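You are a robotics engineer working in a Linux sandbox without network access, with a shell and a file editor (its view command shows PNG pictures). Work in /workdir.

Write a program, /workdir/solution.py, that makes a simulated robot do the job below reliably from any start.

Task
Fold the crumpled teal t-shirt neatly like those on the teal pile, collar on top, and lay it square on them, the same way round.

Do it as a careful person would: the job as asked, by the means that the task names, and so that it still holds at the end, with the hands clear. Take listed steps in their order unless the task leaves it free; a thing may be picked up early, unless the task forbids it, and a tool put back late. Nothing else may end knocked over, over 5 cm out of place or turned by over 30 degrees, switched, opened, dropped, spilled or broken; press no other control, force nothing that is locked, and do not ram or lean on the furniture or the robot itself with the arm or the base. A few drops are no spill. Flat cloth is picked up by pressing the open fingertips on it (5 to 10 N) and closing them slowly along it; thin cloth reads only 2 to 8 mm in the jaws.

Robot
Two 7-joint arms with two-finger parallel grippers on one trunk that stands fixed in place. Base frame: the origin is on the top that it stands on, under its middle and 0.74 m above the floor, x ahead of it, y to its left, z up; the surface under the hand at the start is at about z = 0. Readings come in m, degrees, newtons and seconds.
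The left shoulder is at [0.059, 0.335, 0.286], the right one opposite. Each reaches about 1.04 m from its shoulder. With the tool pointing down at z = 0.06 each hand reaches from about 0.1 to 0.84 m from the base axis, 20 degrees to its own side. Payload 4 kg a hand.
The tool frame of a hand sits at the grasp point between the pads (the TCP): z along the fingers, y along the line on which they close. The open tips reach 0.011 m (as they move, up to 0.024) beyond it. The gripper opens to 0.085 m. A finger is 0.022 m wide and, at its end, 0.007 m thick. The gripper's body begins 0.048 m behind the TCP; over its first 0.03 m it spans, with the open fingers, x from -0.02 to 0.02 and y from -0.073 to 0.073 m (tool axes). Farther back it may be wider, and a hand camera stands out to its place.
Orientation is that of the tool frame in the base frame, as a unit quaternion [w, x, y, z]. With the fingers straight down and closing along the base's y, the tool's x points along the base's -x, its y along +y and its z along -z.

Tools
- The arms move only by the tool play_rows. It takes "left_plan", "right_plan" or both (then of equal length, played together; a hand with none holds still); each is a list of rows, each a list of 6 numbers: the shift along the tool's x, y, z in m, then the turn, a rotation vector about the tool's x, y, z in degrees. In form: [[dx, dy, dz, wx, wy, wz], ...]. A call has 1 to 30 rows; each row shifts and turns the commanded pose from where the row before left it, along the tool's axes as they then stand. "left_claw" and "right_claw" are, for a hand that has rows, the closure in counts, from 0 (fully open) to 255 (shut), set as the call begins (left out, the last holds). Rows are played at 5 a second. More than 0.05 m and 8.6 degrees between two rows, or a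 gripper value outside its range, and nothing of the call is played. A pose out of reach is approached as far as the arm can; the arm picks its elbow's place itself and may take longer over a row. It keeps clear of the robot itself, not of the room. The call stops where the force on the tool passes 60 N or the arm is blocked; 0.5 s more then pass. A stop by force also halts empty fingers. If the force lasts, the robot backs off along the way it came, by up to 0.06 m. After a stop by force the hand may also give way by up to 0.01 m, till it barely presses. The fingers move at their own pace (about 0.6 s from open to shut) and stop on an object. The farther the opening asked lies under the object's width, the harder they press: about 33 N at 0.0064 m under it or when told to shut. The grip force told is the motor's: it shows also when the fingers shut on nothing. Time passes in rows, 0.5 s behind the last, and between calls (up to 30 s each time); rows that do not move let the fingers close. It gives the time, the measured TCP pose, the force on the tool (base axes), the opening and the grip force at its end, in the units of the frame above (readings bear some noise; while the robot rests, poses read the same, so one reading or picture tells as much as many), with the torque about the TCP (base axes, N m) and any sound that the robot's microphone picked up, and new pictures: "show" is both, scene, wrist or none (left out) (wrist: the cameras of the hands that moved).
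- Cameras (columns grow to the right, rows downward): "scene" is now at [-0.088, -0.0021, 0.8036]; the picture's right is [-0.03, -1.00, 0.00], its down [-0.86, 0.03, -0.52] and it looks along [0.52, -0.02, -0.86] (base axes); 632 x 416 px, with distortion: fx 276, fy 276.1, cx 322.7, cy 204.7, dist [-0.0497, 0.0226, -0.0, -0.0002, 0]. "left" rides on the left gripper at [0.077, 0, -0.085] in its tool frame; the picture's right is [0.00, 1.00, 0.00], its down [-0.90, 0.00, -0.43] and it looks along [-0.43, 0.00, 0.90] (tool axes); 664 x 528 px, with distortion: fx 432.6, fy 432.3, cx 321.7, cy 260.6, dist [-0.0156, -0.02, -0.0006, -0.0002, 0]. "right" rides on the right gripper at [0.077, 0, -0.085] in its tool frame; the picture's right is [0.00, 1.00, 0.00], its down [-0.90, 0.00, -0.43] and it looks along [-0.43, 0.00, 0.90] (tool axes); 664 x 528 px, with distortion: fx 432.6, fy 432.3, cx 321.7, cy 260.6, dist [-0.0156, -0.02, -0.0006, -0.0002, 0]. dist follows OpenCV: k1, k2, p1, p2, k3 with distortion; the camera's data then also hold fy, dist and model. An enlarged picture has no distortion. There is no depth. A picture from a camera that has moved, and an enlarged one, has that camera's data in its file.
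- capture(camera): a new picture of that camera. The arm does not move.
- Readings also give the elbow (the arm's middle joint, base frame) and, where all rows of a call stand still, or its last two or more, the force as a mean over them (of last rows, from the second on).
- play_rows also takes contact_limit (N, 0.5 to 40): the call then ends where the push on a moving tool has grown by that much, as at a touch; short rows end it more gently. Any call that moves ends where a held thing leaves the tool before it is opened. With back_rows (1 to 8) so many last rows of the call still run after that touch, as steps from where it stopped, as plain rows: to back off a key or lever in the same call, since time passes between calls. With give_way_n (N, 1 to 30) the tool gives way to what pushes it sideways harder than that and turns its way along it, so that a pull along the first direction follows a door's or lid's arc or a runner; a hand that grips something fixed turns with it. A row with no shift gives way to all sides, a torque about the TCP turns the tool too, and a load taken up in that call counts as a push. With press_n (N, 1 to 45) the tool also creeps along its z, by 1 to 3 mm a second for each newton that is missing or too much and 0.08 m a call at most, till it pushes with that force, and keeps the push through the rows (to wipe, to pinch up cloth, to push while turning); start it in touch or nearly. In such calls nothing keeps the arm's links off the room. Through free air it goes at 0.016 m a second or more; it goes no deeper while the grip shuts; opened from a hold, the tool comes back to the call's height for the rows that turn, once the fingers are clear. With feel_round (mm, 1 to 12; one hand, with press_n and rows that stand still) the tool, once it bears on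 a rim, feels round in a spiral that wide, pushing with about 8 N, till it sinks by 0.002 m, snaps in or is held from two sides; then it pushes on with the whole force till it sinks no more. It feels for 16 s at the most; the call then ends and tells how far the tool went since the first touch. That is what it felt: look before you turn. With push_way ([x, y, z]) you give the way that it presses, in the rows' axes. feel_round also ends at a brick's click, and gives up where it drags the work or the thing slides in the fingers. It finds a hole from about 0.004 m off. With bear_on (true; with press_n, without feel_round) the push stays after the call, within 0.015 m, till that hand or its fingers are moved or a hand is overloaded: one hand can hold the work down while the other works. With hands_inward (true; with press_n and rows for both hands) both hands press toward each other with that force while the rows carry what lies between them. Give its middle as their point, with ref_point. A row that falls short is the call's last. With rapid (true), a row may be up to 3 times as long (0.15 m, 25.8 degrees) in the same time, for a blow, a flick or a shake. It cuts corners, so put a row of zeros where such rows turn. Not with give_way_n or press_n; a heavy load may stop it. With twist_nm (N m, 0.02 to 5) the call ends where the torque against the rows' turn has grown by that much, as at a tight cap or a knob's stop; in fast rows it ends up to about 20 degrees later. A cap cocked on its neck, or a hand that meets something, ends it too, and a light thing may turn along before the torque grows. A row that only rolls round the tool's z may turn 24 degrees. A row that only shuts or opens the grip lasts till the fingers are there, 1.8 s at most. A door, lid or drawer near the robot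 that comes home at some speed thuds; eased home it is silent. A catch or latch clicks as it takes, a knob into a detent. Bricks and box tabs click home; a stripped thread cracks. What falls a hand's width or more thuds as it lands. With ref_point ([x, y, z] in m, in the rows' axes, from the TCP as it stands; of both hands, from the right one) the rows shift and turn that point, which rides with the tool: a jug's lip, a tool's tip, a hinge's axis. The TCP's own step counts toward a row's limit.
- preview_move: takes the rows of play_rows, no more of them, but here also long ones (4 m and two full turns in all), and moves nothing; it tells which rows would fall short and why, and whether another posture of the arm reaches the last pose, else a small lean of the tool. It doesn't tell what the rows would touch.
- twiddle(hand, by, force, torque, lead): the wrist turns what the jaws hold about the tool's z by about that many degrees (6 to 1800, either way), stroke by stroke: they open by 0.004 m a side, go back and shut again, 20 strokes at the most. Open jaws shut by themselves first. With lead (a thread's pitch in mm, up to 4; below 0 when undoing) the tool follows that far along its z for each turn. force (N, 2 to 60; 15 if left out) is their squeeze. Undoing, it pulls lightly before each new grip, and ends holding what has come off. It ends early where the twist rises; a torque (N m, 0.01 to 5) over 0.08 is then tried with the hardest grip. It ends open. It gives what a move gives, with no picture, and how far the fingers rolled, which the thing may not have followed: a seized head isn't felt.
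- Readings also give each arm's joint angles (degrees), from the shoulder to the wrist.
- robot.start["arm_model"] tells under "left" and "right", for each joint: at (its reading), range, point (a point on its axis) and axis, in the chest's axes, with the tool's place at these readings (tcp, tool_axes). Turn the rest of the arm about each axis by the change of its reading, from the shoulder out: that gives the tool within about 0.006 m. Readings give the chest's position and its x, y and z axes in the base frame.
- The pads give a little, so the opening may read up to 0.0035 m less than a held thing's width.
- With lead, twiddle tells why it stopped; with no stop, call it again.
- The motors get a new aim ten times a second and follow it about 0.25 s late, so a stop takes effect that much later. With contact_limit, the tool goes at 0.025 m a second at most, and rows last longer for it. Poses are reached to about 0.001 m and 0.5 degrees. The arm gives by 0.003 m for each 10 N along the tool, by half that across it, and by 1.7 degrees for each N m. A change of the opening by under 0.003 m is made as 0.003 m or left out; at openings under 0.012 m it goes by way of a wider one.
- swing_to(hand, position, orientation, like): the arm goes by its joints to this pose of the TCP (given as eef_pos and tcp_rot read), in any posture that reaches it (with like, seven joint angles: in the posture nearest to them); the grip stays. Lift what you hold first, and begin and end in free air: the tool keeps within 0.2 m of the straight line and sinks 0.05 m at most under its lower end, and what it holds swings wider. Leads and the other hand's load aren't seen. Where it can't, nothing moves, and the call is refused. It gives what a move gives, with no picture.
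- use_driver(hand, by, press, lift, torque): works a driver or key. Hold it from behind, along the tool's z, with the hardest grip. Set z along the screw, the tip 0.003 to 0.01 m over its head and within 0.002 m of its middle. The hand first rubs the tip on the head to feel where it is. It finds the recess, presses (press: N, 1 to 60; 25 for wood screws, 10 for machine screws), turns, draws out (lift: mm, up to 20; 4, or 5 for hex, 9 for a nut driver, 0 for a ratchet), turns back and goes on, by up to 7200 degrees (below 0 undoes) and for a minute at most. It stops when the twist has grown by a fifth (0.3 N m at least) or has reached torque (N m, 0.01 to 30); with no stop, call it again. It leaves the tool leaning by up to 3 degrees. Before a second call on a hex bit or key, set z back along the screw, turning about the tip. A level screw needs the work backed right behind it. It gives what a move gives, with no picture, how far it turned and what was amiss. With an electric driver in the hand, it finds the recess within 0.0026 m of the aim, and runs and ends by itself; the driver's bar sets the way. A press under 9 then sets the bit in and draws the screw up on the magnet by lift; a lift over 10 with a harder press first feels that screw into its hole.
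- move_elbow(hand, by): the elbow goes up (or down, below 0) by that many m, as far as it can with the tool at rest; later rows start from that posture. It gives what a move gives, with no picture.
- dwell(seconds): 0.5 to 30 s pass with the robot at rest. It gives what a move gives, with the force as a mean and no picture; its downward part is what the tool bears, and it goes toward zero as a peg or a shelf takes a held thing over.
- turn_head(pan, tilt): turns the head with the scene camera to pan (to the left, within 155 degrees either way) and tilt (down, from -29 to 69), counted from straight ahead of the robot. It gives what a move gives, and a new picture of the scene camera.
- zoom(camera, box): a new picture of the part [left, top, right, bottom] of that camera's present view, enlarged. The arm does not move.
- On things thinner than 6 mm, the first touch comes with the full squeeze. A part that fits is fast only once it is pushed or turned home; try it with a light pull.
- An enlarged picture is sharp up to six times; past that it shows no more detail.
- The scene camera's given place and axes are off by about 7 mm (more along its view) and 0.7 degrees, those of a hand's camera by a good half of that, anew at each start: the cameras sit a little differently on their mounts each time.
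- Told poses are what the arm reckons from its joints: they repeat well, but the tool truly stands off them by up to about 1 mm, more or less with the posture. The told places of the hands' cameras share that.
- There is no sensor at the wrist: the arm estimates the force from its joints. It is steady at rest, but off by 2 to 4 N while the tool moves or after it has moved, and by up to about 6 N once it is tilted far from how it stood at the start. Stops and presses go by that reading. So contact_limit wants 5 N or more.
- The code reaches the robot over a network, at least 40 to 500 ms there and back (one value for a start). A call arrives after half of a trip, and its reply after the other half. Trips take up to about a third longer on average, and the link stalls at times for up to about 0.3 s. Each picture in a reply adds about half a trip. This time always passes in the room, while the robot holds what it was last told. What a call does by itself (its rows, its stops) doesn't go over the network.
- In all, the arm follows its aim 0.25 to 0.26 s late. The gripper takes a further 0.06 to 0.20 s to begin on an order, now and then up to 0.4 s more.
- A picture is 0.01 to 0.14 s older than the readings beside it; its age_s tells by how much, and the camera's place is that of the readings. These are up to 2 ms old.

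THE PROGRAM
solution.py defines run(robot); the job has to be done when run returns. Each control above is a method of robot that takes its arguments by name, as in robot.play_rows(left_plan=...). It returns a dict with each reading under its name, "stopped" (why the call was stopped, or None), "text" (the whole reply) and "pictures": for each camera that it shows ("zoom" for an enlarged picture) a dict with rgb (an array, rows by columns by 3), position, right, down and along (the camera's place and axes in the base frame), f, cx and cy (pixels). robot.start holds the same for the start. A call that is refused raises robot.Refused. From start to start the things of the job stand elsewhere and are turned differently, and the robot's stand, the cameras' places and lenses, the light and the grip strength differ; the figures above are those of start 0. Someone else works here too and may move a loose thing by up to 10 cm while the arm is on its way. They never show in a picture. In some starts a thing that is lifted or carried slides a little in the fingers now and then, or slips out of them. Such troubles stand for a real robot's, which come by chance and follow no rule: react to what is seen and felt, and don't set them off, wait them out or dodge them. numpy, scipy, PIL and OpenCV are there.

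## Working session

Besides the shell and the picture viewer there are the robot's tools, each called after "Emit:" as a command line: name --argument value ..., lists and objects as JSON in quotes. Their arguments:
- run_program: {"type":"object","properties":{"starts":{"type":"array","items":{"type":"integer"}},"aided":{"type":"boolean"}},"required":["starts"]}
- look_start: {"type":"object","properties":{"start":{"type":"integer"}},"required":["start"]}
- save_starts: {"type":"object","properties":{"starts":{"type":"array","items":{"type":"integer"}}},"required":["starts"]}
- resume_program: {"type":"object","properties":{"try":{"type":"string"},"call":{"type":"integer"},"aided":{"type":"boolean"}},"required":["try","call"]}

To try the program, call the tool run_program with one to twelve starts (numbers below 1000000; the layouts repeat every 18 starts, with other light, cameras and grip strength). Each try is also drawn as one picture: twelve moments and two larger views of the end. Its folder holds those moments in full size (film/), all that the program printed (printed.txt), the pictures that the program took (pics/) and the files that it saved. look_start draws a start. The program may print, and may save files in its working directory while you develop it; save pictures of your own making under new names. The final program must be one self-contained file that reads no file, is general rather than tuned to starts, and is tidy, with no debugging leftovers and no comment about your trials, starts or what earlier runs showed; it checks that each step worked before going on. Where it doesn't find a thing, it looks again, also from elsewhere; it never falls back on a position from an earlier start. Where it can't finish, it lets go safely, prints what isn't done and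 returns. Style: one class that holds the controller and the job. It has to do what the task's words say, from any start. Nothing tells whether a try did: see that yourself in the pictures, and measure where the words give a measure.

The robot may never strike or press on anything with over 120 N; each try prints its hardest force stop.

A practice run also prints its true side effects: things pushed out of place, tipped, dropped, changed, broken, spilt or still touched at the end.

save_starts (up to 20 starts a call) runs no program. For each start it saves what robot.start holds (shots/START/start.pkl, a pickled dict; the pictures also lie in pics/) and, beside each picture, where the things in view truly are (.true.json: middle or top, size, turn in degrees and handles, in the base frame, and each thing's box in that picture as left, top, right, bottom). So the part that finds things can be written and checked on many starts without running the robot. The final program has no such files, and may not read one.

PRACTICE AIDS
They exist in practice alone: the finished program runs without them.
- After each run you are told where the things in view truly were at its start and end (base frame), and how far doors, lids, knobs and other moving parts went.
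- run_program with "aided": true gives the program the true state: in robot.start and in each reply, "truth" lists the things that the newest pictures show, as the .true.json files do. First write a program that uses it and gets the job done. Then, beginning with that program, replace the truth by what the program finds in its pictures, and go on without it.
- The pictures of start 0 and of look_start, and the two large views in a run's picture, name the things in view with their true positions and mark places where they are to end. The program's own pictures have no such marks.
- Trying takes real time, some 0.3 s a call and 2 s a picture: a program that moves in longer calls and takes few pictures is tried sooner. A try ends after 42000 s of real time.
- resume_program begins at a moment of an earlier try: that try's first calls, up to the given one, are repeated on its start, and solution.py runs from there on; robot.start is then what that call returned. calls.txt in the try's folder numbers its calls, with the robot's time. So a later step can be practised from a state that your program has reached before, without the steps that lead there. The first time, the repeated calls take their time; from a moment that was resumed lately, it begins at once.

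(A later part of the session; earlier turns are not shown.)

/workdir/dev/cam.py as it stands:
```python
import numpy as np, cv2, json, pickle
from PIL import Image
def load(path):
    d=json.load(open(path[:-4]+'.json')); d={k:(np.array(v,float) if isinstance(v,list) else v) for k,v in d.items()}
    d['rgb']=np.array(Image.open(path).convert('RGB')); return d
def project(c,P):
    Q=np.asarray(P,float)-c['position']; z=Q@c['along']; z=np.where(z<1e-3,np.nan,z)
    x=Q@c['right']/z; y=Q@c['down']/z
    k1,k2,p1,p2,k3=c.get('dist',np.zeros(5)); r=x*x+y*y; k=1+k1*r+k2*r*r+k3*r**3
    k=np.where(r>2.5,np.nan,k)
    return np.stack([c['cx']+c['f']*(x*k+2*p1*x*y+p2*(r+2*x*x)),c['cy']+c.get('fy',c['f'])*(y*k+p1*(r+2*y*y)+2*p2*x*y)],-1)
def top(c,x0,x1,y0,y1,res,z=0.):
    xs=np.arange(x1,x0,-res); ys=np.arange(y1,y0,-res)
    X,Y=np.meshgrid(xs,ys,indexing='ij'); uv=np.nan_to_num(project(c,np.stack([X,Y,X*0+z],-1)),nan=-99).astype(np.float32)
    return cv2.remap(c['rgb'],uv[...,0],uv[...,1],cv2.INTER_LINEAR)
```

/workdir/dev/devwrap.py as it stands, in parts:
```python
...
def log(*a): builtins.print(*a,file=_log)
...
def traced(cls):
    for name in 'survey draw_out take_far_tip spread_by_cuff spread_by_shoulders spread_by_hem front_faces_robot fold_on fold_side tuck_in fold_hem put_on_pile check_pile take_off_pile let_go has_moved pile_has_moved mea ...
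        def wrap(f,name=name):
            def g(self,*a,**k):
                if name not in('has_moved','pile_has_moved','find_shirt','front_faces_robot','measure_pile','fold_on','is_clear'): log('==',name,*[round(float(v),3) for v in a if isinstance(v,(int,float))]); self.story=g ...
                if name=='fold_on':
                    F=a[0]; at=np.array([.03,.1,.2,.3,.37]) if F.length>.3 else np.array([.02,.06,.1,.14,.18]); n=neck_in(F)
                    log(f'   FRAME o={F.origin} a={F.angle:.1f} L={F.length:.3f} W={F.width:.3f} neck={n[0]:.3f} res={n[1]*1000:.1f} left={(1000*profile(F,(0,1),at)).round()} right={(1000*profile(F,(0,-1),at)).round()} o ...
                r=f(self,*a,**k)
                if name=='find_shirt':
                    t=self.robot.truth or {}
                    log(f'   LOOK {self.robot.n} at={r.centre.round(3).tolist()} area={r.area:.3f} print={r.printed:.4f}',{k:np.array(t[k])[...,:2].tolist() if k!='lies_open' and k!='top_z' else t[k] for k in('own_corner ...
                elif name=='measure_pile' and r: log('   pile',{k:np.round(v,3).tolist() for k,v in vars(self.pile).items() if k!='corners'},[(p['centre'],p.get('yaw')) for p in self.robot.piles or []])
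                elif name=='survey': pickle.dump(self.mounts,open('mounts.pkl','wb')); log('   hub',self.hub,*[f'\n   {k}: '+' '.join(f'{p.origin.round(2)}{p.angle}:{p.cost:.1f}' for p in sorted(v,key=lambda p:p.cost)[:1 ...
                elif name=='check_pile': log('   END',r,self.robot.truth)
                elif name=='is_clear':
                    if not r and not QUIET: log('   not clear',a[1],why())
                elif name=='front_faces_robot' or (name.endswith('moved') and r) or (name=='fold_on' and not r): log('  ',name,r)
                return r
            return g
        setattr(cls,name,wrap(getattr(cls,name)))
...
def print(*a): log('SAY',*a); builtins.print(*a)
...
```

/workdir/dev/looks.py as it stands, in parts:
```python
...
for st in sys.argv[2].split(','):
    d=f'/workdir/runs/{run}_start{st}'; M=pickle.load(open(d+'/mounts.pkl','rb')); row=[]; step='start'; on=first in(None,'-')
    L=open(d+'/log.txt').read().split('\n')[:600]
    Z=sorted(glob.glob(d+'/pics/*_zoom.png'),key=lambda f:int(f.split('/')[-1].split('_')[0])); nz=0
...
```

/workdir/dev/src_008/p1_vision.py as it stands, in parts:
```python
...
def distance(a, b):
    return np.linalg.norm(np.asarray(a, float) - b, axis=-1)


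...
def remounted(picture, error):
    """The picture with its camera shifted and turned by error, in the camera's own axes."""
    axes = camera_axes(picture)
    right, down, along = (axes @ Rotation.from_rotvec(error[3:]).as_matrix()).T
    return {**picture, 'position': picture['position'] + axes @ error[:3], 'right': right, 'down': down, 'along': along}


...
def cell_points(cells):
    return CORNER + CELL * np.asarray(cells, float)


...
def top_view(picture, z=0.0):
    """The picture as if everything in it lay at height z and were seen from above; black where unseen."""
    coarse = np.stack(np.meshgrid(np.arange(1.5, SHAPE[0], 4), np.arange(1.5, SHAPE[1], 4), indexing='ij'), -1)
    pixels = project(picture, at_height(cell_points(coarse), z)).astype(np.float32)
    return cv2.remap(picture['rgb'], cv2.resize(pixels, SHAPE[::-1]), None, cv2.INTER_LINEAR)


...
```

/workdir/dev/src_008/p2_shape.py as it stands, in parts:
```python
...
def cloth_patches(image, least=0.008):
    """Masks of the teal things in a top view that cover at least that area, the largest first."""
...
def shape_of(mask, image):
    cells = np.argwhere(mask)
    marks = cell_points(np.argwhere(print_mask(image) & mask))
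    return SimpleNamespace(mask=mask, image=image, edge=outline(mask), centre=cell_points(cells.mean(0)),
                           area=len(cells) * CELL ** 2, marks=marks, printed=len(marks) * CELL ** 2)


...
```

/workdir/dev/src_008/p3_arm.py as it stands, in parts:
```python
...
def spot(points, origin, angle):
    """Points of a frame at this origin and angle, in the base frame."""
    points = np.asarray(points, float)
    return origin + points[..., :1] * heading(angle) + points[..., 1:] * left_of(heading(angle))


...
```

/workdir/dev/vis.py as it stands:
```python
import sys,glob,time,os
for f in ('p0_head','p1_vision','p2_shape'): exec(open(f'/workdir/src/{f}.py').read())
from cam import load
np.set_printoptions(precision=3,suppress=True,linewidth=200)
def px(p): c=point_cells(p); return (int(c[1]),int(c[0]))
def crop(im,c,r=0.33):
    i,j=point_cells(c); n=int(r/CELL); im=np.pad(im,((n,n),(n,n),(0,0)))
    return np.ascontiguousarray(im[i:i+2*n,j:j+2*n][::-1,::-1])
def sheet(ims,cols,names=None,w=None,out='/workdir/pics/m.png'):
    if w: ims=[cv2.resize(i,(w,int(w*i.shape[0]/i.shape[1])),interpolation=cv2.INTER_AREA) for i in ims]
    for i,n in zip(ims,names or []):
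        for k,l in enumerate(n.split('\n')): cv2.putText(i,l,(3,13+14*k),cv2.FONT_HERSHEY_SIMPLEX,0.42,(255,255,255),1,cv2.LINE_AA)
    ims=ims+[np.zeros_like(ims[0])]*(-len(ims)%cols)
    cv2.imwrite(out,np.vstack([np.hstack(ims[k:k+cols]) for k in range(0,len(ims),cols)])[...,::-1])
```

View /workdir/pics/m.png

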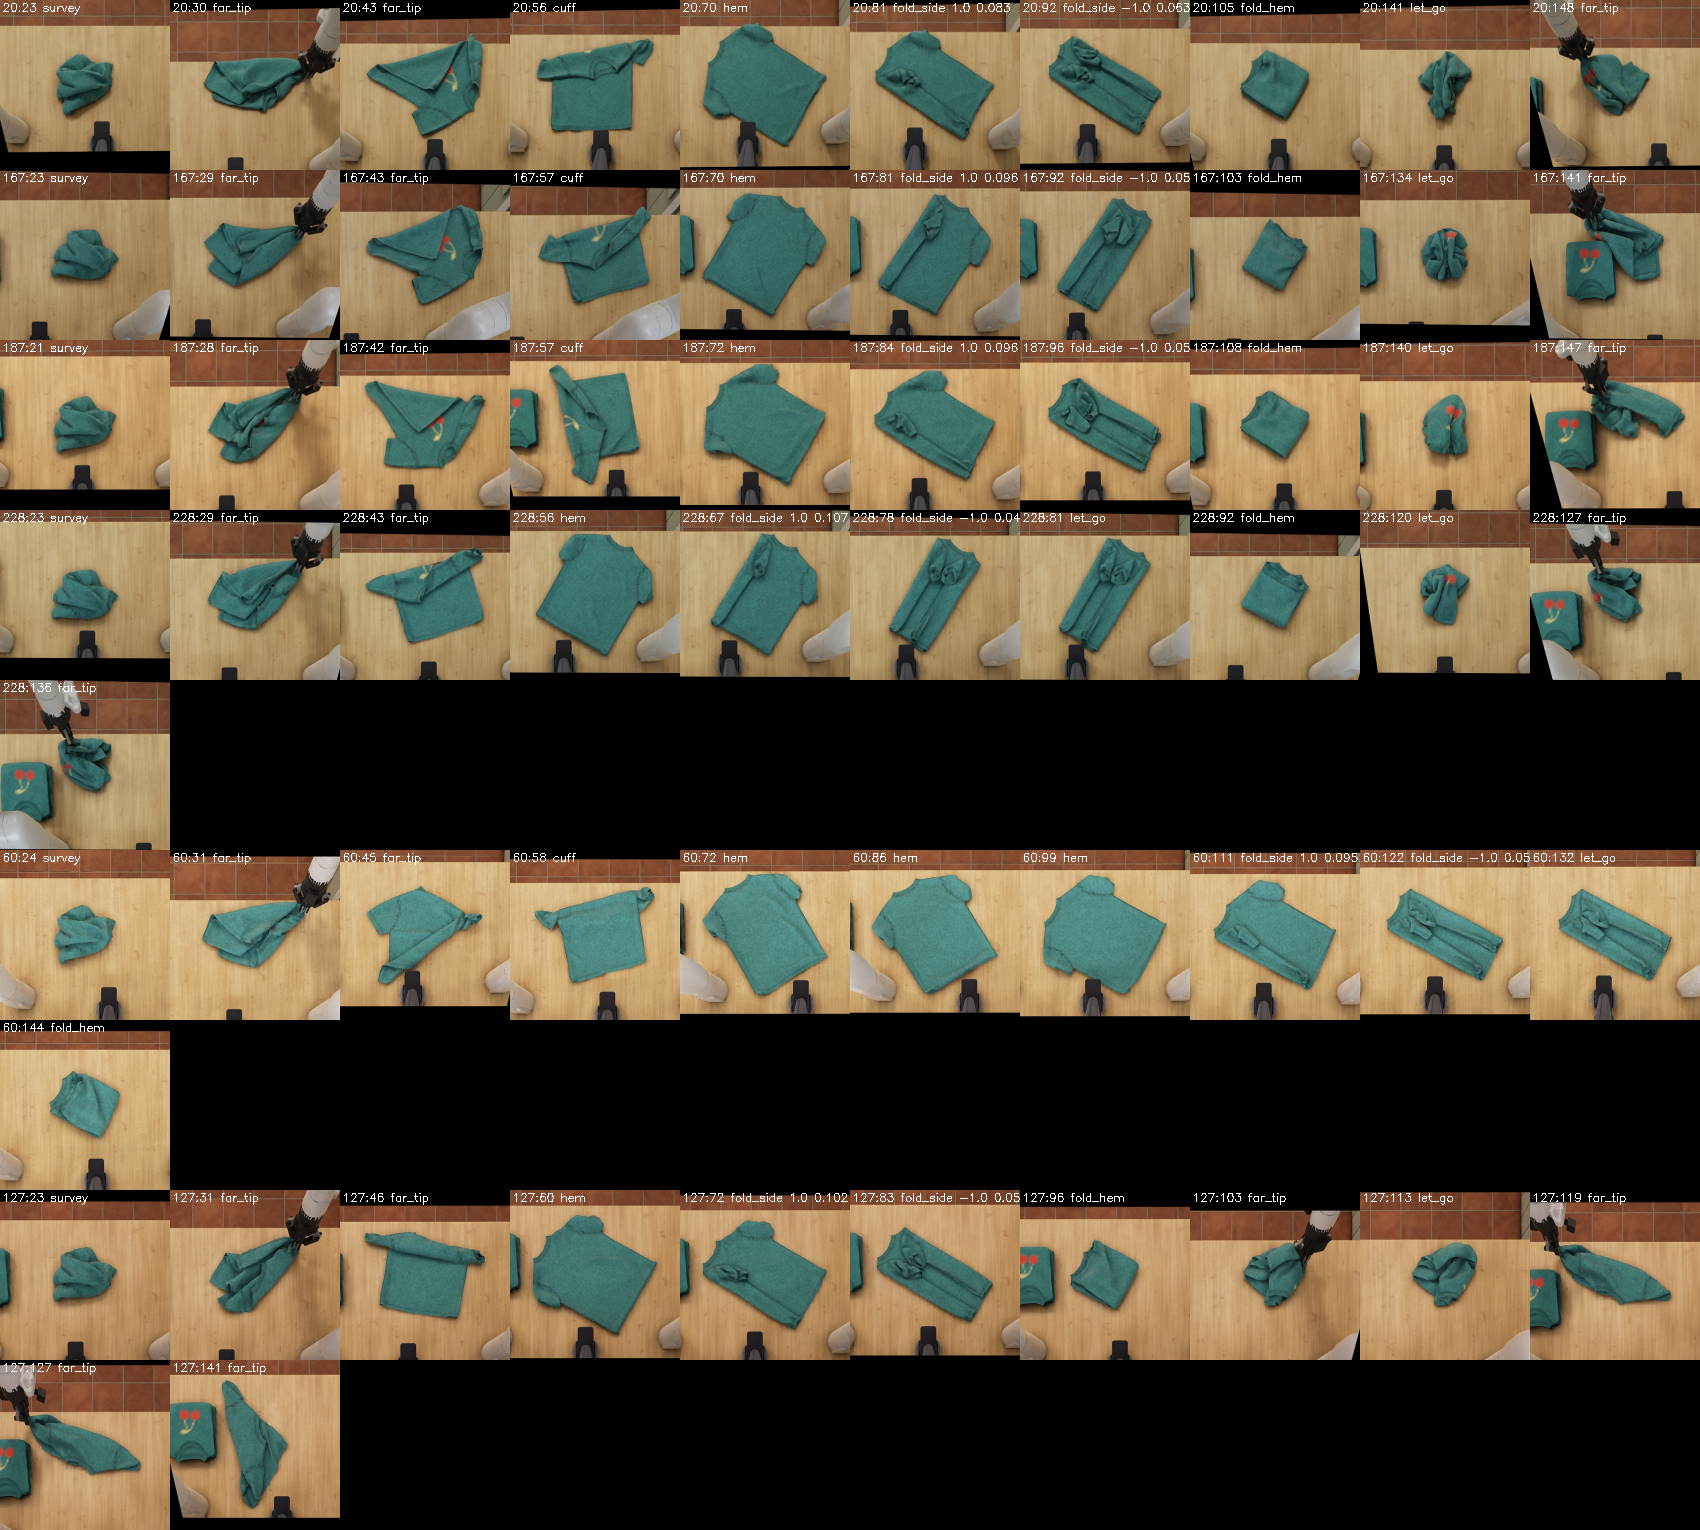

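```bash
cd /workdir/dev; cat > lg.sh <<'E'
#!/bin/bash
# lg.sh run start [from-pattern] : compact log
d=/workdir/runs/$1_start$2/log.txt
awk -v p="${3:-.}" '$0~p{on=1} on' $d | grep -v '^[0-9]* \(t=\|zoom\|capture\|swing_to\|turn_head\)' | grep -v '^   \(line\|spread\|flat\):' | sed -e "s/{'own_corners.*lies_open'/open/" | uniq | cut -c1-${4:-200}
E
chmod +x lg.sh; ls /workdir/runs/008_start167/pics | tr '\n' ' '; cat > chk.py <<'E'
import sys,re,glob,pickle
from vis import *
run=sys.argv[1]; ims=[]; names=[]
for st in sys.argv[2:]:
    d=f'/workdir/runs/{run}_start{st}'; M=pickle.load(open(d+'/mounts.pkl','rb')); n={'left':0,'right':0}; step=''; pile=None
    F={h:sorted(glob.glob(d+f'/pics/*_{h}.png'),key=lambda f:int(f.split('/')[-1].split('_')[0])) for h in n}
    for h in n: F[h]=[f for f in F[h] if not f.split('/')[-1].startswith('000')]
    for ln in open(d+'/log.txt'):
        if ln.startswith('== '): step=ln[3:].strip()
        if ln.startswith('   pile'): pile=eval(ln[8:ln.index('}')+1])
        m=re.match(r"\d+ capture {'camera': '(left|right)'",ln)
        if m:
            n[m[1]]+=1
            if step in('check_pile','put_on_pile'):
                p=remounted(load(F[m[1]][n[m[1]]-1]),M[m[1]]); z=pile['top']+(0.012 if step=='check_pile' else -0.008); im=top_view(p,z)
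                P=min(cloth_patches(im),key=lambda q:distance(cell_points(np.argwhere(q).mean(0)),pile['centre'])); S=shape_of(P,im)
                e=spot(S.edge-pile['centre'],0,-pile['angle'])
                print(st,step,'ext',e.min(0).round(3),e.max(0).round(3),'beyond',(abs(e)-[pile['length']/2,pile['width']/2]).max().round(3),'printed',round(S.printed,5),'mark',(S.marks.mean(0)-pile['mark']).round(3))
                ims.append(cv2.resize(crop(im,np.array(pile['centre']),.17),(380,380),interpolation=cv2.INTER_CUBIC)); names.append(f'{st} {step}')
sheet(ims,4,names)
E
python3 chk.py 008 20 167 187 228
```

```text
000_left.json 000_left.png 000_right.json 000_right.png 000_scene.json 000_scene.png 001_scene.json 001_scene.png 004_left.json 004_left.png 005_right.json 005_right.png 007_left.json 007_left.png 008_right.json 008_right.png 011_left.json 011_left.png 012_right.json 012_right.png 016_zoom.json 016_zoom.png 017_zoom.json 017_zoom.png 018_scene.json 018_scene.png 020_right.json 020_right.png 023_right.json 023_right.png 027_zoom.json 027_zoom.png 029_zoom.json 029_zoom.png 032_zoom.json 032_zoom.png 038_zoom.json 038_zoom.png 040_zoom.json 040_zoom.png 047_zoom.json 047_zoom.png 055_zoom.json 055_zoom.png 056_zoom.json 056_zoom.png 059_zoom.json 059_zoom.png 065_zoom.json 065_zoom.png 073_zoom.json 073_zoom.png 074_zoom.json 074_zoom.png 076_zoom.json 076_zoom.png 081_zoom.json 081_zoom.png 089_zoom.json 089_zoom.png 090_zoom.json 090_zoom.png 092_zoom.json 092_zoom.png 102_zoom.json 102_zoom.png 103_zoom.json 103_zoom.png 105_zoom.json 105_zoom.png 115_zoom.json 115_zoom.png 116_zoom.json 116_zoom.png 118_zoom.json 118_zoom.png 127_zoom.json 127_zoom.png 128_zoom.json 128_zoom.png 131_right.json 131_right.png 134_zoom.json 134_zoom.png 147_left.json 147_left.png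 150_zoom.json 150_zoom.png 163_zoom.json 163_zoom.png 164_zoom.json 164_zoom.png 166_zoom.json 166_zoom.png 172_zoom.json 172_zoom.png 174_zoom.json 174_zoom.png Traceback (most recent call last):
  File "/workdir/dev/chk.py", line 17, in <module>
    e=spot(S.edge-pile['centre'],0,-pile['angle'])
      ^^^^
NameError: name 'spot' is not defined
```

View /workdir/pics/m.png

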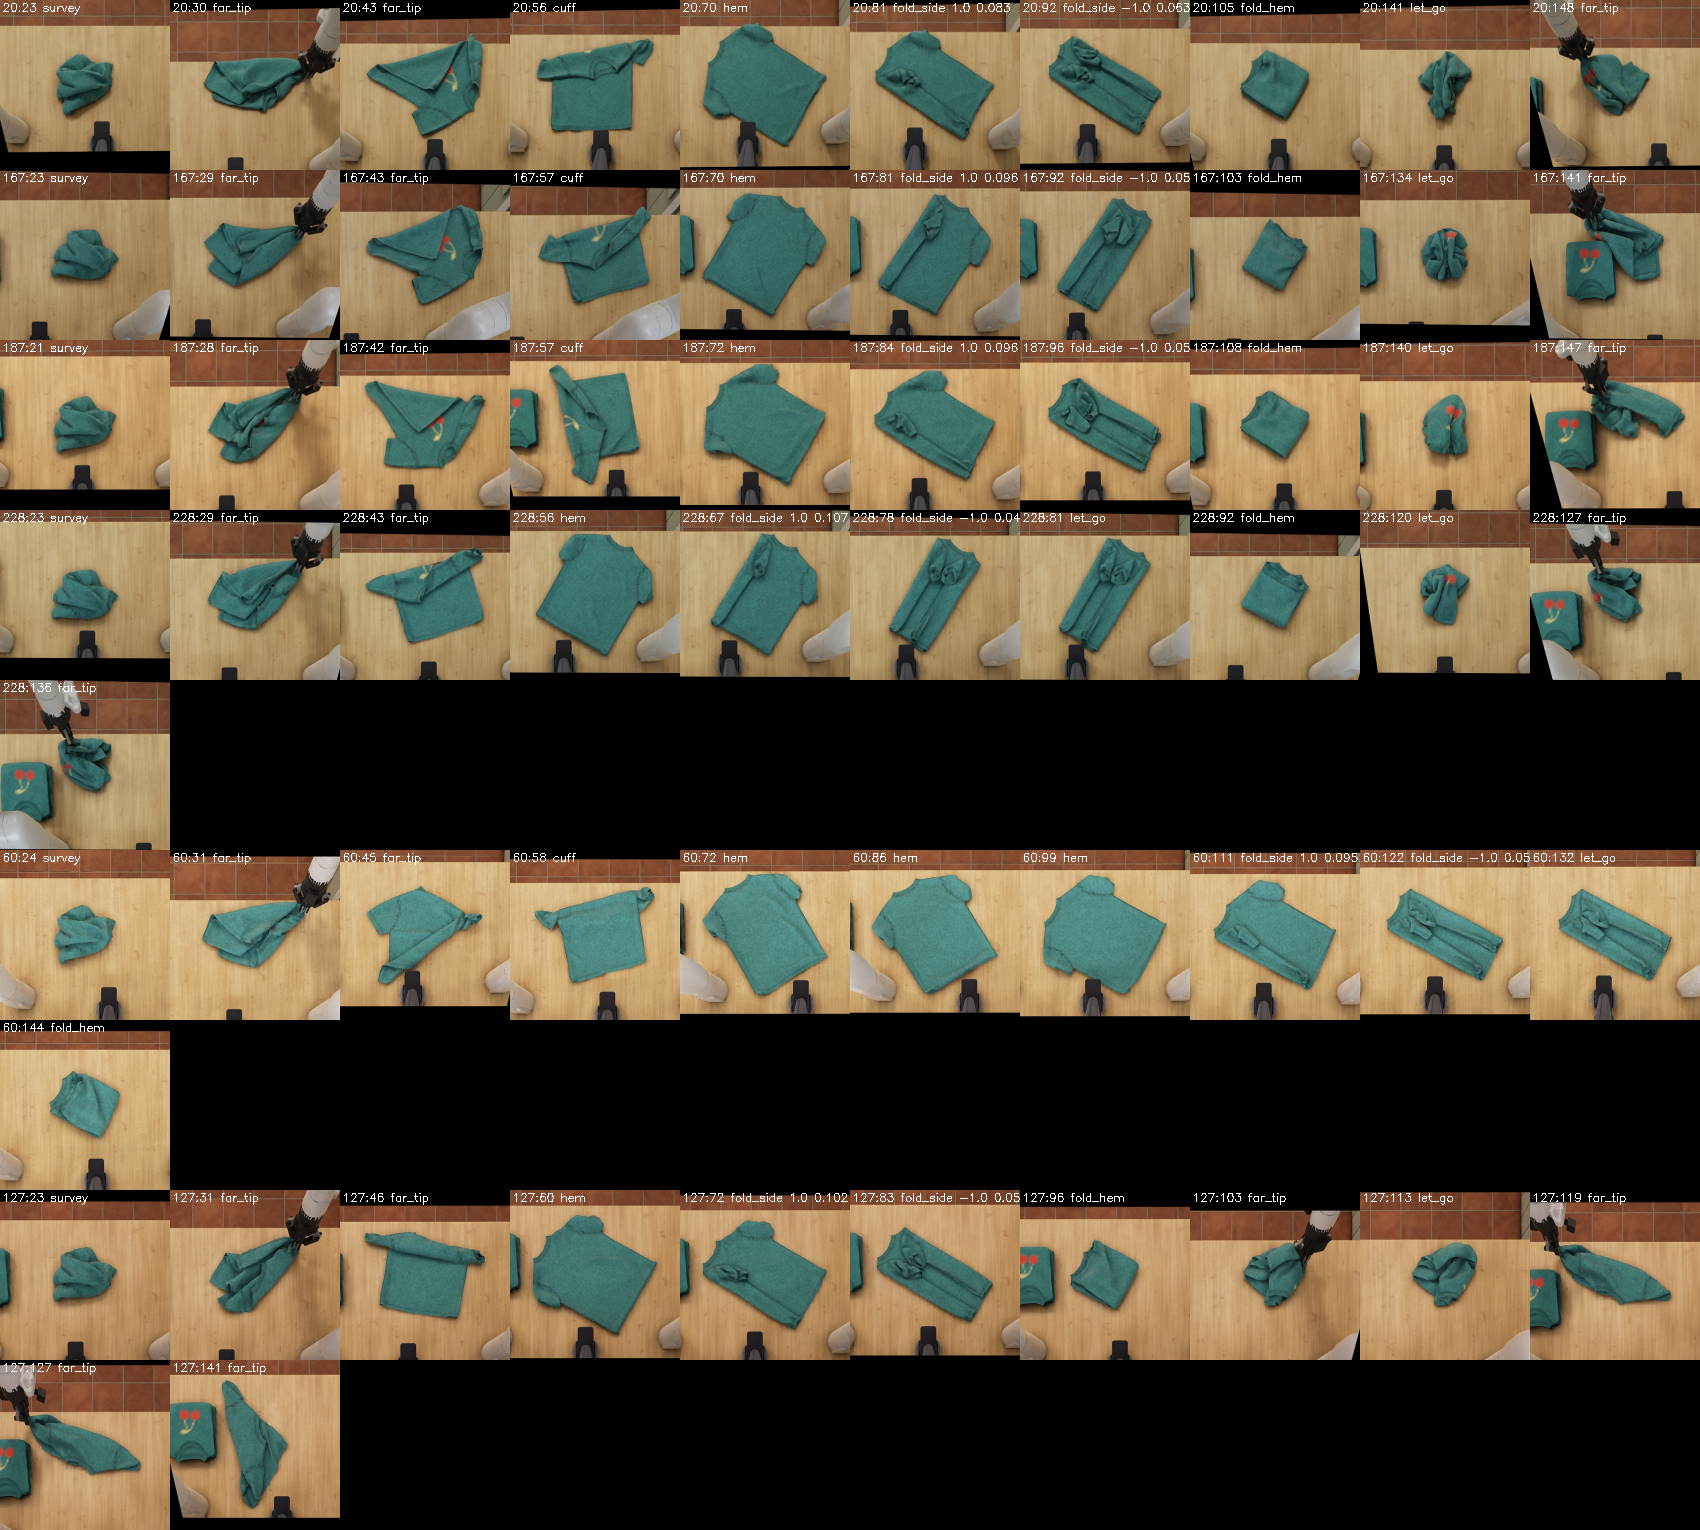

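```bash
cd /workdir/dev; cat vis.py; sed -i "s#'p2_shape'#'p2_shape','p3_arm'#; s#p2_shape.py'#p2_shape.py','p3_arm.py'#" vis.py; grep -n p3 vis.py; python3 chk.py 008 20 167 187 228
```

```text
import sys,glob,time,os
for f in ('p0_head','p1_vision','p2_shape'): exec(open(f'/workdir/src/{f}.py').read())
from cam import load
np.set_printoptions(precision=3,suppress=True,linewidth=200)
def px(p): c=point_cells(p); return (int(c[1]),int(c[0]))
def crop(im,c,r=0.33):
    i,j=point_cells(c); n=int(r/CELL); im=np.pad(im,((n,n),(n,n),(0,0)))
    return np.ascontiguousarray(im[i:i+2*n,j:j+2*n][::-1,::-1])
def sheet(ims,cols,names=None,w=None,out='/workdir/pics/m.png'):
    if w: ims=[cv2.resize(i,(w,int(w*i.shape[0]/i.shape[1])),interpolation=cv2.INTER_AREA) for i in ims]
    for i,n in zip(ims,names or []):
        for k,l in enumerate(n.split('\n')): cv2.putText(i,l,(3,13+14*k),cv2.FONT_HERSHEY_SIMPLEX,0.42,(255,255,255),1,cv2.LINE_AA)
    ims=ims+[np.zeros_like(ims[0])]*(-len(ims)%cols)
    cv2.imwrite(out,np.vstack([np.hstack(ims[k:k+cols]) for k in range(0,len(ims),cols)])[...,::-1])
2:for f in ('p0_head','p1_vision','p2_shape','p3_arm'): exec(open(f'/workdir/src/{f}.py').read())
20 put_on_pile ext [-0.111 -0.091] [0.111 0.091] beyond 0.0 printed 0.00132 mark [ 0.    -0.001]
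20 check_pile ext [-0.115 -0.124] [0.146 0.107] beyond 0.036 printed 0.0 mark [nan nan]
167 put_on_pile ext [-0.109 -0.09 ] [0.11 0.09] beyond -0.0 printed 0.00125 mark [-0.     0.001]
167 check_pile ext [-0.118 -0.122] [0.125 0.114] beyond 0.031 printed 0.00042 mark [-0.004 -0.   ]
187 put_on_pile ext [-0.109 -0.089] [0.11  0.091] beyond 0.001 printed 0.00149 mark [-0.    -0.001]
187 check_pile ext [-0.114 -0.107] [0.141 0.087] beyond 0.031 printed 0.00061 mark [-0.011  0.005]
228 put_on_pile ext [-0.111 -0.091] [0.111 0.092] beyond 0.001 printed 0.00131 mark [0.001 0.   ]
228 check_pile ext [-0.122 -0.117] [0.117 0.088] beyond 0.026 printed 0.00057 mark [-0.017 -0.005]/workdir/dev/chk.py:18: RuntimeWarning: Mean of empty slice.
  print(st,step,'ext',e.min(0).round(3),e.max(0).round(3),'beyond',(abs(e)-[pile['length']/2,pile['width']/2]).max().round(3),'printed',round(S.printed,5),'mark',(S.marks.mean(0)-pile['mark']).round(3))
numpy/_core/_methods.py:136: RuntimeWarning: invalid value encountered in divide
  ret = um.true_divide(
```

View /workdir/pics/m.png

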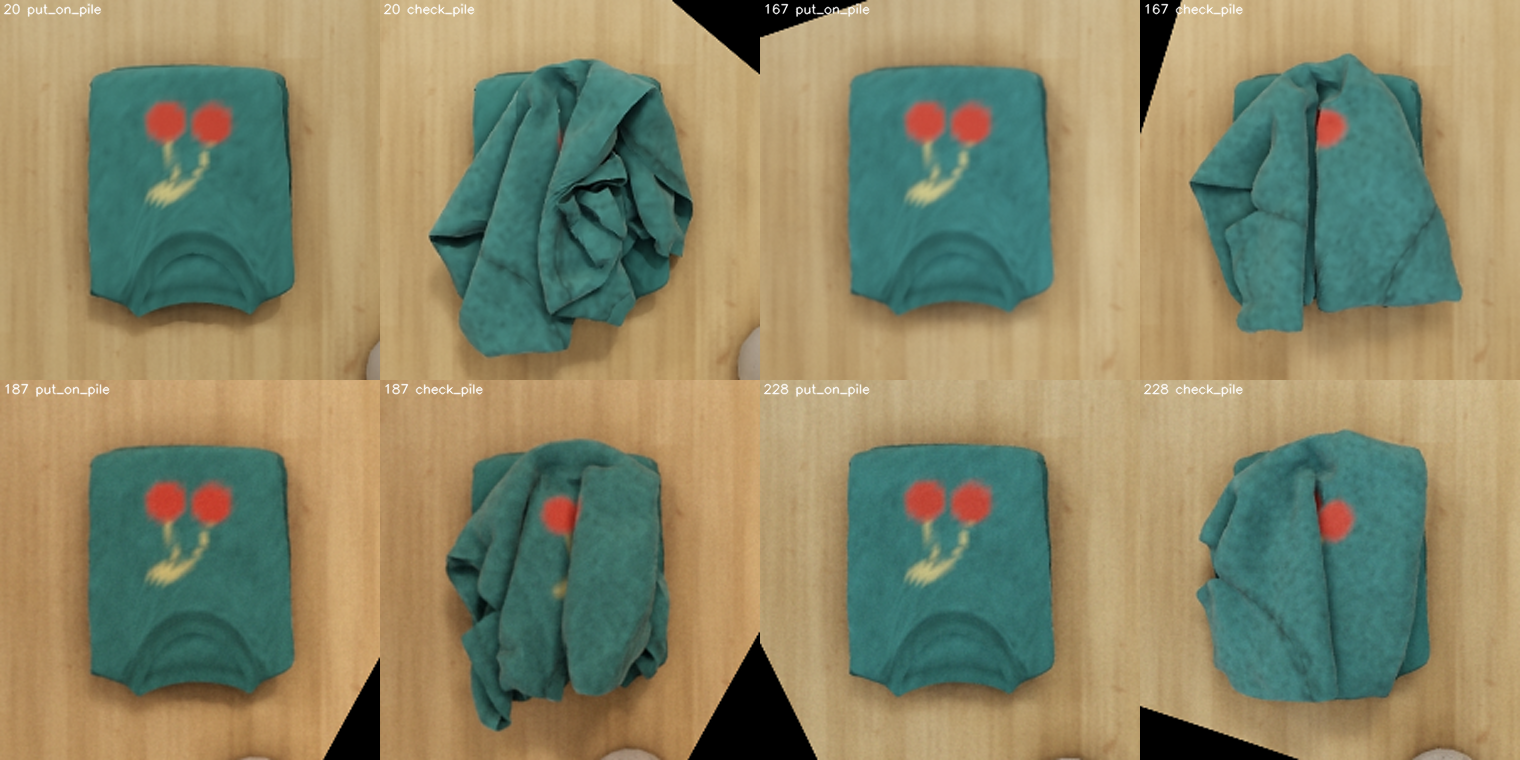

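```bash
cd /workdir/dev; ls src_006; grep -n -A42 'def pile_tracks\|def carry_tracks' src_006/p4_class.py | head -90; ls ../runs | grep '^00[4-7]' | tr '\n' ' '; grep -l 'put_on_pile\|== carry\|to_pile' ../runs/00[4-7]*/log.txt
```

```text
p0_head.py
p1_vision.py
p2_shape.py
p3_arm.py
p4_class.py
004_start0 004_start108 004_start126 004_start18 004_start36 004_start54 004_start72 004_start90 005_start0 005_start13 005_start15 005_start2 005_start4 006_start0 006_start117 006_start136 006_start155 006_start174 006_start19 006_start194 006_start214 006_start39 006_start59 006_start79 006_start98 007_start0 007_start18 007_start36 007_start54 ../runs/006_start19/log.txt
../runs/006_start39/log.txt
../runs/006_start79/log.txt
```

```bash
cd /workdir/dev; grep -n 'def ' src_006/p4_class.py | tr '\n' ' '; grep -n -A48 'def put_on_pile' src_006/p4_class.py; for s in 19 39 79; do awk '/put_on_pile/{on=1} on' ../runs/006_start$s/log.txt | head -22| cut -c1-260; done
```

```text
8:    def __init__(self, robot): 23:    def move(self, ways, step=0.048, opening=None, **options): 49:    def read_poses(self, hands): 52:    def set_jaws(self, hands, opening): 55:    def travel(self, goals, least=-0.004, opening=None): 75:    def go(self, goals, opening=None): 79:    def park(self): 87:    def let_go(self): 106:    def pinch(self, choices, give, opening, shape, layers=2, base=0.0): 125:    def check_hold(self): 129:    def carry(self, tracks, step=0.045): 133:    def set_down(self, tracks, opening, step=0.045): 143:    def capture(self, camera): 146:    def aim_head(self, pan): 150:    def zoom(self, points): 157:    def zoom_round(self, centre, radius): 160:    def look_down(self, point): 174:    def other_views(self): 187:    def shapes_in(self, picture, z, least=0.008, beside_pile=False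): 200:    def find_shirt(self, z=0.004): 201:        def pictures(): 214:    def has_moved(self, shape): 222:    def calibrate(self): 236:    def survey(self): 250:    def find_pile(self, pictures): 260:    def measure_pile(self, guess): 289:    def plan_places(self, seen): 296:        def pair(*points): 299:        def mirrored(points): 320:    def ranked_places(self, footprint, moves, angles=range(-180, 180, 15)): 338:    def draw_out(self, shirt): 364:    def take_far_tip(self, hand, other): 384:    def tip_cost(self, tip, shortfall): 387:    def pinch_pair(self, grips, give, opening, shape): 396:    def side_by_side(self, span): 399:    def span(self): 402:    def hang(self, depth, stretch): 415:    def lay(self, kind, depth, left_sides, lean, slack=0.012): 434:    def spread_by_sleeves(self, shirt, cuff): 444:    def spread_by_hem(self, shirt, hem): 453:    def front_faces_robot(self): 463:    def side_tracks(self, points, side): 470:    def hem_tracks(self, ends, fold, middle=0.0): 476:    def fold(self, frame, tracks, opening, layers): 481:    def fold_side(self, frame, side): 487:    def fold_hem(self, frame): 491:    def put_on_pile(self, packet): 491:    def put_on_pile(self, packet):
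492-        """Hangs the folded shirt from its fold and draws it over the pile, which turns its collar to the top."""
493-        closing, opening, inset, lean = self.V['carry']
494-        pile, depth = self.pile, packet.length - inset
495-        high = depth + pile.top + 0.05
496-        lift = placed([[along, 0, z, closing + 90, 0, 0] for along, z in ((inset, 0), (0.04, 0.06), (0.12, 0.17), (0.16, high))],
497-                      packet.origin, packet.angle)
498-        end = (pile.length - packet.length) / 2 + inset
499-        way = [(pile.length + 0.045, high, 0), (pile.length + 0.045, depth + 0.025, 0.2), (pile.length - 0.02, depth + 0.02, 0.3),
500-               (pile.length / 2 - 0.025, depth / 2 + pile.top + 0.02, 0.7), (end + 0.02, pile.top + 0.043, 1), (end, pile.top + 0.016, 1)]
501-        put = placed(withdrawn([[along, 0, z, 0, share * lean, 0] for along, z, share in way]), pile.origin, pile.angle)
502-        choices = []
503-        for hand, turns in itertools.product(HANDS, (-360, 0)):
504-            put[:, 3] = lift[0, 3] + (pile.angle + 180 - packet.angle) % 360 + turns
505-            choices.append(({hand: np.vstack([lift, orbit(hand, lift[-1], put[0], 3), put])}, 0))
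506-        plan = self.pinch(choices, [(5, 18, 2)] + [(10, 25, 25)] * 6 + [(1, 20, 20)] * 4 + [(1, 15, 6)] * 2 + [LANDING] * 2, opening, packet.shape, 8)
507-        (hand, track), = plan.tracks.items()
508-        self.carry({hand: track[1:4]}, 0.035)
509-        self.carry({hand: track[4:8]})
510-        self.set_down({hand: track[8:]}, 0.05, 0.025)
== put_on_pile
83 t=181.1 w=3925 n=14  l: [ 0.34  -0.021  0.07 ] [97. -0.  0.] F[-1.  2. -1.] o=0.0452
84 zoom {'camera': 'scene', 'box': [213, 92, 440, 289]}
85 t=182.7 w=3962 n=3  l: [ 0.342 -0.022  0.005] [97.  0.  0.] F[-1.  1.  9.] o=0.0461
86 t=184.0 w=4028 n=1  l: [ 0.343 -0.023  0.007] [97.  0. -0.] F[-1.  1. 13.] o=0.0064
87 t=187.4 w=4154 n=10  l: [ 0.491 -0.005  0.284] [97. -0.  0.] F[-2.  2. -2.] o=0.0055
88 t=190.8 w=4265 n=13  l: [0.179 0.338 0.285] [92. -7. -0.] F[-2.  1. -1.] o=0.0055
89 t=195.5 w=4425 n=18  l: [0.43  0.347 0.053] [ 92. -20.  -1.] F[-3.  0.  1.] o=0.0055
90 t=196.8 w=4476 n=1  l: [0.43  0.346 0.052] [ 92. -20.  -1.] F[-1.  2. -1.] o=0.0493
91 t=198.0 w=4506 n=3  l: [0.442 0.346 0.16 ] [92. -8. -0.] F[-2. -1. -0.] o=0.0493
92 t=200.2 w=4511 n=7  l: [0.371 0.35  0.331] [92.  0.  0.] F[-2.  0. -1.] o=0.0493
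93 t=203.7 w=4517 n=14  l: [0.292 0.341 0.343] [ 2. 17.  1.] F[-2.  1.  1.] o=0.0853
94 capture {'camera': 'left'}
95 t=206.0 w=4525 n=7  l: [0.369 0.35  0.329] [ 2. -0.  0.] F[-4.  1.  0.] o=0.0853
96 zoom {'camera': 'scene', 'box': [128, 146, 270, 274]}
   END {'name': 'teal t-shirt', 'centre': [0.351, 0.342, 0.057], 'corners': [[0.439, 0.418, 0.053], [0.233, 0.409, 0.046], [0.252, 0.259, 0.058], [0.447, 0.273, 0.062]], 'top_z': 0.082, 'own_corners': [[0.253, 0.302, 0.047], [0.261, 0.38, 0.059], [0.347, 0.371
== put_on_pile
90 t=217.5 w=4670 n=14  l: [ 0.273 -0.089  0.07 ] [-109.    0.    0.] F[-1.  1.  1.] o=0.0604
91 zoom {'camera': 'scene', 'box': [262, 135, 504, 366]}
92 t=220.2 w=4703 n=3  l: [ 0.275 -0.091  0.005] [-108.    0.   -0.] F[ 2.  2. 10.] o=0.0608
93 t=226.0 w=5001 n=1  l: [ 0.272 -0.092  0.008] [-109.   -0.   -0.] F[-2.  1. 13.] o=0.0072
94 t=229.6 w=5116 n=10  l: [ 0.228 -0.223  0.277] [-109.   -0.    0.] F[-0.  0.  0.] o=0.0065
95 t=233.8 w=5234 n=17  l: [0.129 0.29  0.277] [  1. -15.   9.] F[ 1.  0. -1.] o=0.0061
96 t=238.3 w=5334 n=18  l: [0.367 0.295 0.057] [  1. -46.  -1.] F[-4.  1. 12.] o=0.0061
97 t=240.6 w=5401 n=1  l: [0.366 0.295 0.058] [  1. -46.  -1.] F[ 0.  3. -0.] o=0.0498
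98 t=242.4 w=5430 n=5  l: [0.393 0.295 0.153] [  1. -18.  -1.] F[1. 0. 0.] o=0.0498
99 t=244.7 w=5434 n=7  l: [0.371 0.35  0.33 ] [1. 0. 0.] F[-1.  0.  2.] o=0.0498
100 t=246.9 w=5438 n=7  l: [0.25  0.269 0.344] [36. 14. 10.] F[-0. -0.  1.] o=0.0851
101 capture {'camera': 'left'}
102 t=249.7 w=5443 n=7  l: [0.37 0.35 0.33] [35. -0. -0.] F[ 1. -1.  0.] o=0.0851
103 zoom {'camera': 'scene', 'box': [145, 160, 288, 293]}
   END {'name': 'teal t-shirt', 'centre': [0.274, 0.294, 0.059], 'corners': [[0.381, 0.344, 0.053], [0.144, 0.353, 0.035], [0.159, 0.218, 0.063], [0.391, 0.25, 0.056]], 'top_z': 0.095, 'own_corners': [[0.247, 0.309, 0.049], [0.216, 0.38, 0.043], [0.163, 0.245,
== put_on_pile
87 t=197.4 w=4482 n=14  l: [ 0.304 -0.075  0.071] [74.  0.  0.] F[-0.  1.  0.] o=0.0452
88 zoom {'camera': 'scene', 'box': [258, 122, 441, 284]}
89 t=199.1 w=4509 n=3  l: [ 0.305 -0.075  0.003] [74.  0. -0.] F[-1.  0.  4.] o=0.0456
90 t=200.6 w=4552 n=1  l: [ 0.306 -0.077  0.005] [74.  0. -0.] F[-0.  0.  6.] o=0.0048
91 t=204.0 w=4631 n=10  l: [ 0.45  -0.116  0.289] [74. -0.  0.] F[-1.  0. -2.] o=0.0048
92 t=209.2 w=4759 n=19  l: [0.129 0.387 0.288] [92. -9. -8.] F[ 0.  0. -1.] o=0.0048
93 t=214.1 w=4949 n=21  l: [0.383 0.394 0.052] [ 91. -20.  -1.] F[-4.  1.  5.] o=0.0048
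94 t=215.8 w=5010 n=1  l: [0.383 0.393 0.052] [ 91. -20.  -1.] F[ 0.  1. -1.] o=0.05
95 t=217.1 w=5042 n=3  l: [0.395 0.394 0.159] [92. -8. -1.] F[-0.  0. -2.] o=0.05
96 t=219.2 w=5047 n=7  l: [0.372 0.349 0.33 ] [92.  0.  0.] F[-1.  1. -1.] o=0.05
97 t=221.3 w=5052 n=7  l: [0.264 0.356 0.344] [60.  8. 14.] F[ 1.  0. -1.] o=0.0847
98 capture {'camera': 'left'}
99 t=223.6 w=5060 n=7  l: [0.371 0.35  0.33 ] [61. -0. -0.] F[-2.  1.  0.] o=0.0847
100 zoom {'camera': 'scene', 'box': [150, 169, 265, 276]}
   END {'name': 'teal t-shirt', 'centre': [0.302, 0.396, 0.056], 'corners': [[0.39, 0.472, 0.057], [0.186, 0.466, 0.052], [0.197, 0.317, 0.054], [0.396, 0.314, 0.066]], 'top_z': 0.083, 'own_corners': [[0.204, 0.352, 0.051], [0.192, 0.412, 0.05], [0.276, 0.494,
```

```bash
cd /workdir/dev; for s in 167 228; do awk '/put_on_pile/{on=1} on' ../runs/008_start$s/log.txt | grep -v swing | head -14| cut -c1-200; done; ls ../runs/008_start167/film
```

```text
== put_on_pile
104 t=266.2 w=4252 n=17  r: [0.295 0.23  0.346] [19. 16.  6.] F[ 2.  0. -1.] o=0.085 e[ 0.17 -0.11  0.63] j[ 65  35 -22  50  28  88 -62]
105 capture {'camera': 'right'}
   pile {'centre': [0.335, 0.243], 'length': 0.22, 'width': 0.181, 'angle': 181.795, 'top': 0.04, 'mark': [0.394, 0.244], 'origin': [0.445, 0.247]} [([0.332, 0.243, 0.031], 91.0), ([0.334, 0.24, 0.01]
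106 t=271.1 w=4264 n=17  r: [ 0.369 -0.35   0.329] [20. -0.  0.] F[ 1. -0.  0.] o=0.085 e[ 0.06 -0.34  0.71] j[-14   0  -9  98   0  82  24]
107 t=274.8 w=4272 n=13  r: [ 0.33  -0.11   0.069] [59. -0. -0.] F[ 1. -0. -0.] o=0.0452 e[ 0.24 -0.27  0.66] j[ 21  28 -24 122  19  35   0]
108 zoom {'camera': 'scene', 'box': [274, 117, 460, 278]}
109 t=276.7 w=4298 n=3  r: [ 0.331 -0.11   0.002] [59.  0.  0.] F[-0.  0.  6.] o=0.0456 e[ 0.28 -0.22  0.63] j[ 28  36 -16 125  26  22  -6]
110 t=279.5 w=4416 n=1  r: [ 0.333 -0.11   0.004] [59.  0. -0.] F[ 3. -1. 10.] o=0.0039 e[ 0.28 -0.22  0.63] j[ 27  36 -16 124  26  22  -5]
111 t=282.4 w=4505 n=10  r: [ 0.46  -0.189  0.296] [59. -0. -0.] F[ 1.  0. -2.] o=0.0039 e[ 0.19 -0.34  0.69] j[ -1  18 -29  84   9  80  31]
112 t=285.9 w=4575 n=14  r: [0.182 0.239 0.294] [92. -3.  4.] F[ 0.  1. -1.] o=0.0039 e[ 0.2  -0.1   0.61] j[ 60  41 -37  52  20  89   3]
113 t=290.3 w=4698 n=18  r: [0.436 0.246 0.055] [ 91. -17.  14.] F[-1.  1.  0.] o=0.0039 e[ 0.39 -0.1   0.42] j[ 36  72 -40  38  16  76  36]
114 t=291.6 w=4740 n=1  r: [0.436 0.246 0.054] [ 91. -17.  14.] F[ 1.  1. -1.] o=0.0495 e[ 0.39 -0.1   0.42] j[ 36  72 -40  38  16  76  36]
115 t=293.0 w=4795 n=3  r: [0.448 0.246 0.162] [89. -7. 11.] F[-0.  2. -2.] o=0.0495 e[ 0.34 -0.1   0.49] j[ 40  61 -36  36  19  82  29]
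== put_on_pile
93 t=215.8 w=3180 n=14  l: [0.303 0.405 0.344] [117.  -8.  15.] F[-0. -1. -2.] o=0.0852 e[0.04 0.34 0.71] j[  18   -4   15  102   16   91 -121]
94 capture {'camera': 'left'}
   pile {'centre': [0.285, 0.443], 'length': 0.222, 'width': 0.182, 'angle': 181.64, 'top': 0.035, 'mark': [0.345, 0.443], 'origin': [0.396, 0.446]} [([0.282, 0.443, 0.031], 91.0), ([0.284, 0.44, 0.01
95 t=218.2 w=3188 n=7  l: [0.37 0.35 0.33] [100.   0.  -0.] F[ 0. -2.  0.] o=0.0852 e[0.06 0.34 0.71] j[ 15  -1  19  98   0  82 -96]
97 t=223.8 w=3201 n=15  l: [ 0.285 -0.105  0.068] [59.  0.  0.] F[ 1. -1. -1.] o=0.0452 e[0.19 0.1  0.62] j[  61   38   -2   94    2   48 -123]
98 zoom {'camera': 'scene', 'box': [259, 106, 495, 314]}
99 t=225.3 w=3238 n=3  l: [ 0.286 -0.104  0.001] [59.  0.  0.] F[ 2. -1.  5.] o=0.0456 e[0.21 0.07 0.58] j[  62   45   -1   97    2   38 -123]
100 t=227.4 w=3340 n=1  l: [ 0.287 -0.107  0.004] [59.  0. -0.] F[ 2. -2.  8.] o=0.004 e[0.2  0.07 0.58] j[  62   45   -1   97    2   38 -123]
101 t=230.0 w=3448 n=10  l: [ 0.416 -0.183  0.29 ] [59.  1. -4.] F[ 0. -1. -2.] o=0.004 e[0.24 0.1  0.59] j[  54   44   -2   40    0   92 -114]
102 t=235.8 w=3647 n=22  l: [0.131 0.44  0.291] [ 91.  -8. -24.] F[ 1. -2. -2.] o=0.004 e[0.02 0.32 0.71] j[-20  -5  42 115  -1  94 -31]
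103 t=240.0 w=3800 n=18  l: [0.385 0.447 0.051] [ 91. -20.  -0.] F[-1. -0.  2.] o=0.004 e[0.33 0.36 0.61] j[ -4  39  17 104  -5  57 -69]
104 t=241.2 w=3841 n=1  l: [0.385 0.447 0.05 ] [ 91. -20.  -0.] F[ 0. -1. -1.] o=0.0497 e[0.33 0.36 0.61] j[ -4  39  17 104  -5  57 -69]
105 t=242.4 w=3874 n=3  l: [0.397 0.447 0.159] [92. -8. -0.] F[ 0. -1. -1.] o=0.0497 e[0.21 0.34 0.68] j[ -4  21  18 107  -4  60 -68]
00_0s.png
01_16s.png
02_29s.png
03_71s.png
04_93s.png
05_115s.png
06_150s.png
07_186s.png
08_219s.png
09_266s.png
10_315s.png
11_362s.png
```

```bash
cd /workdir/dev; python3 looks.py 008 40,85,105,125,147,208 154
```

```text
(no output)
```

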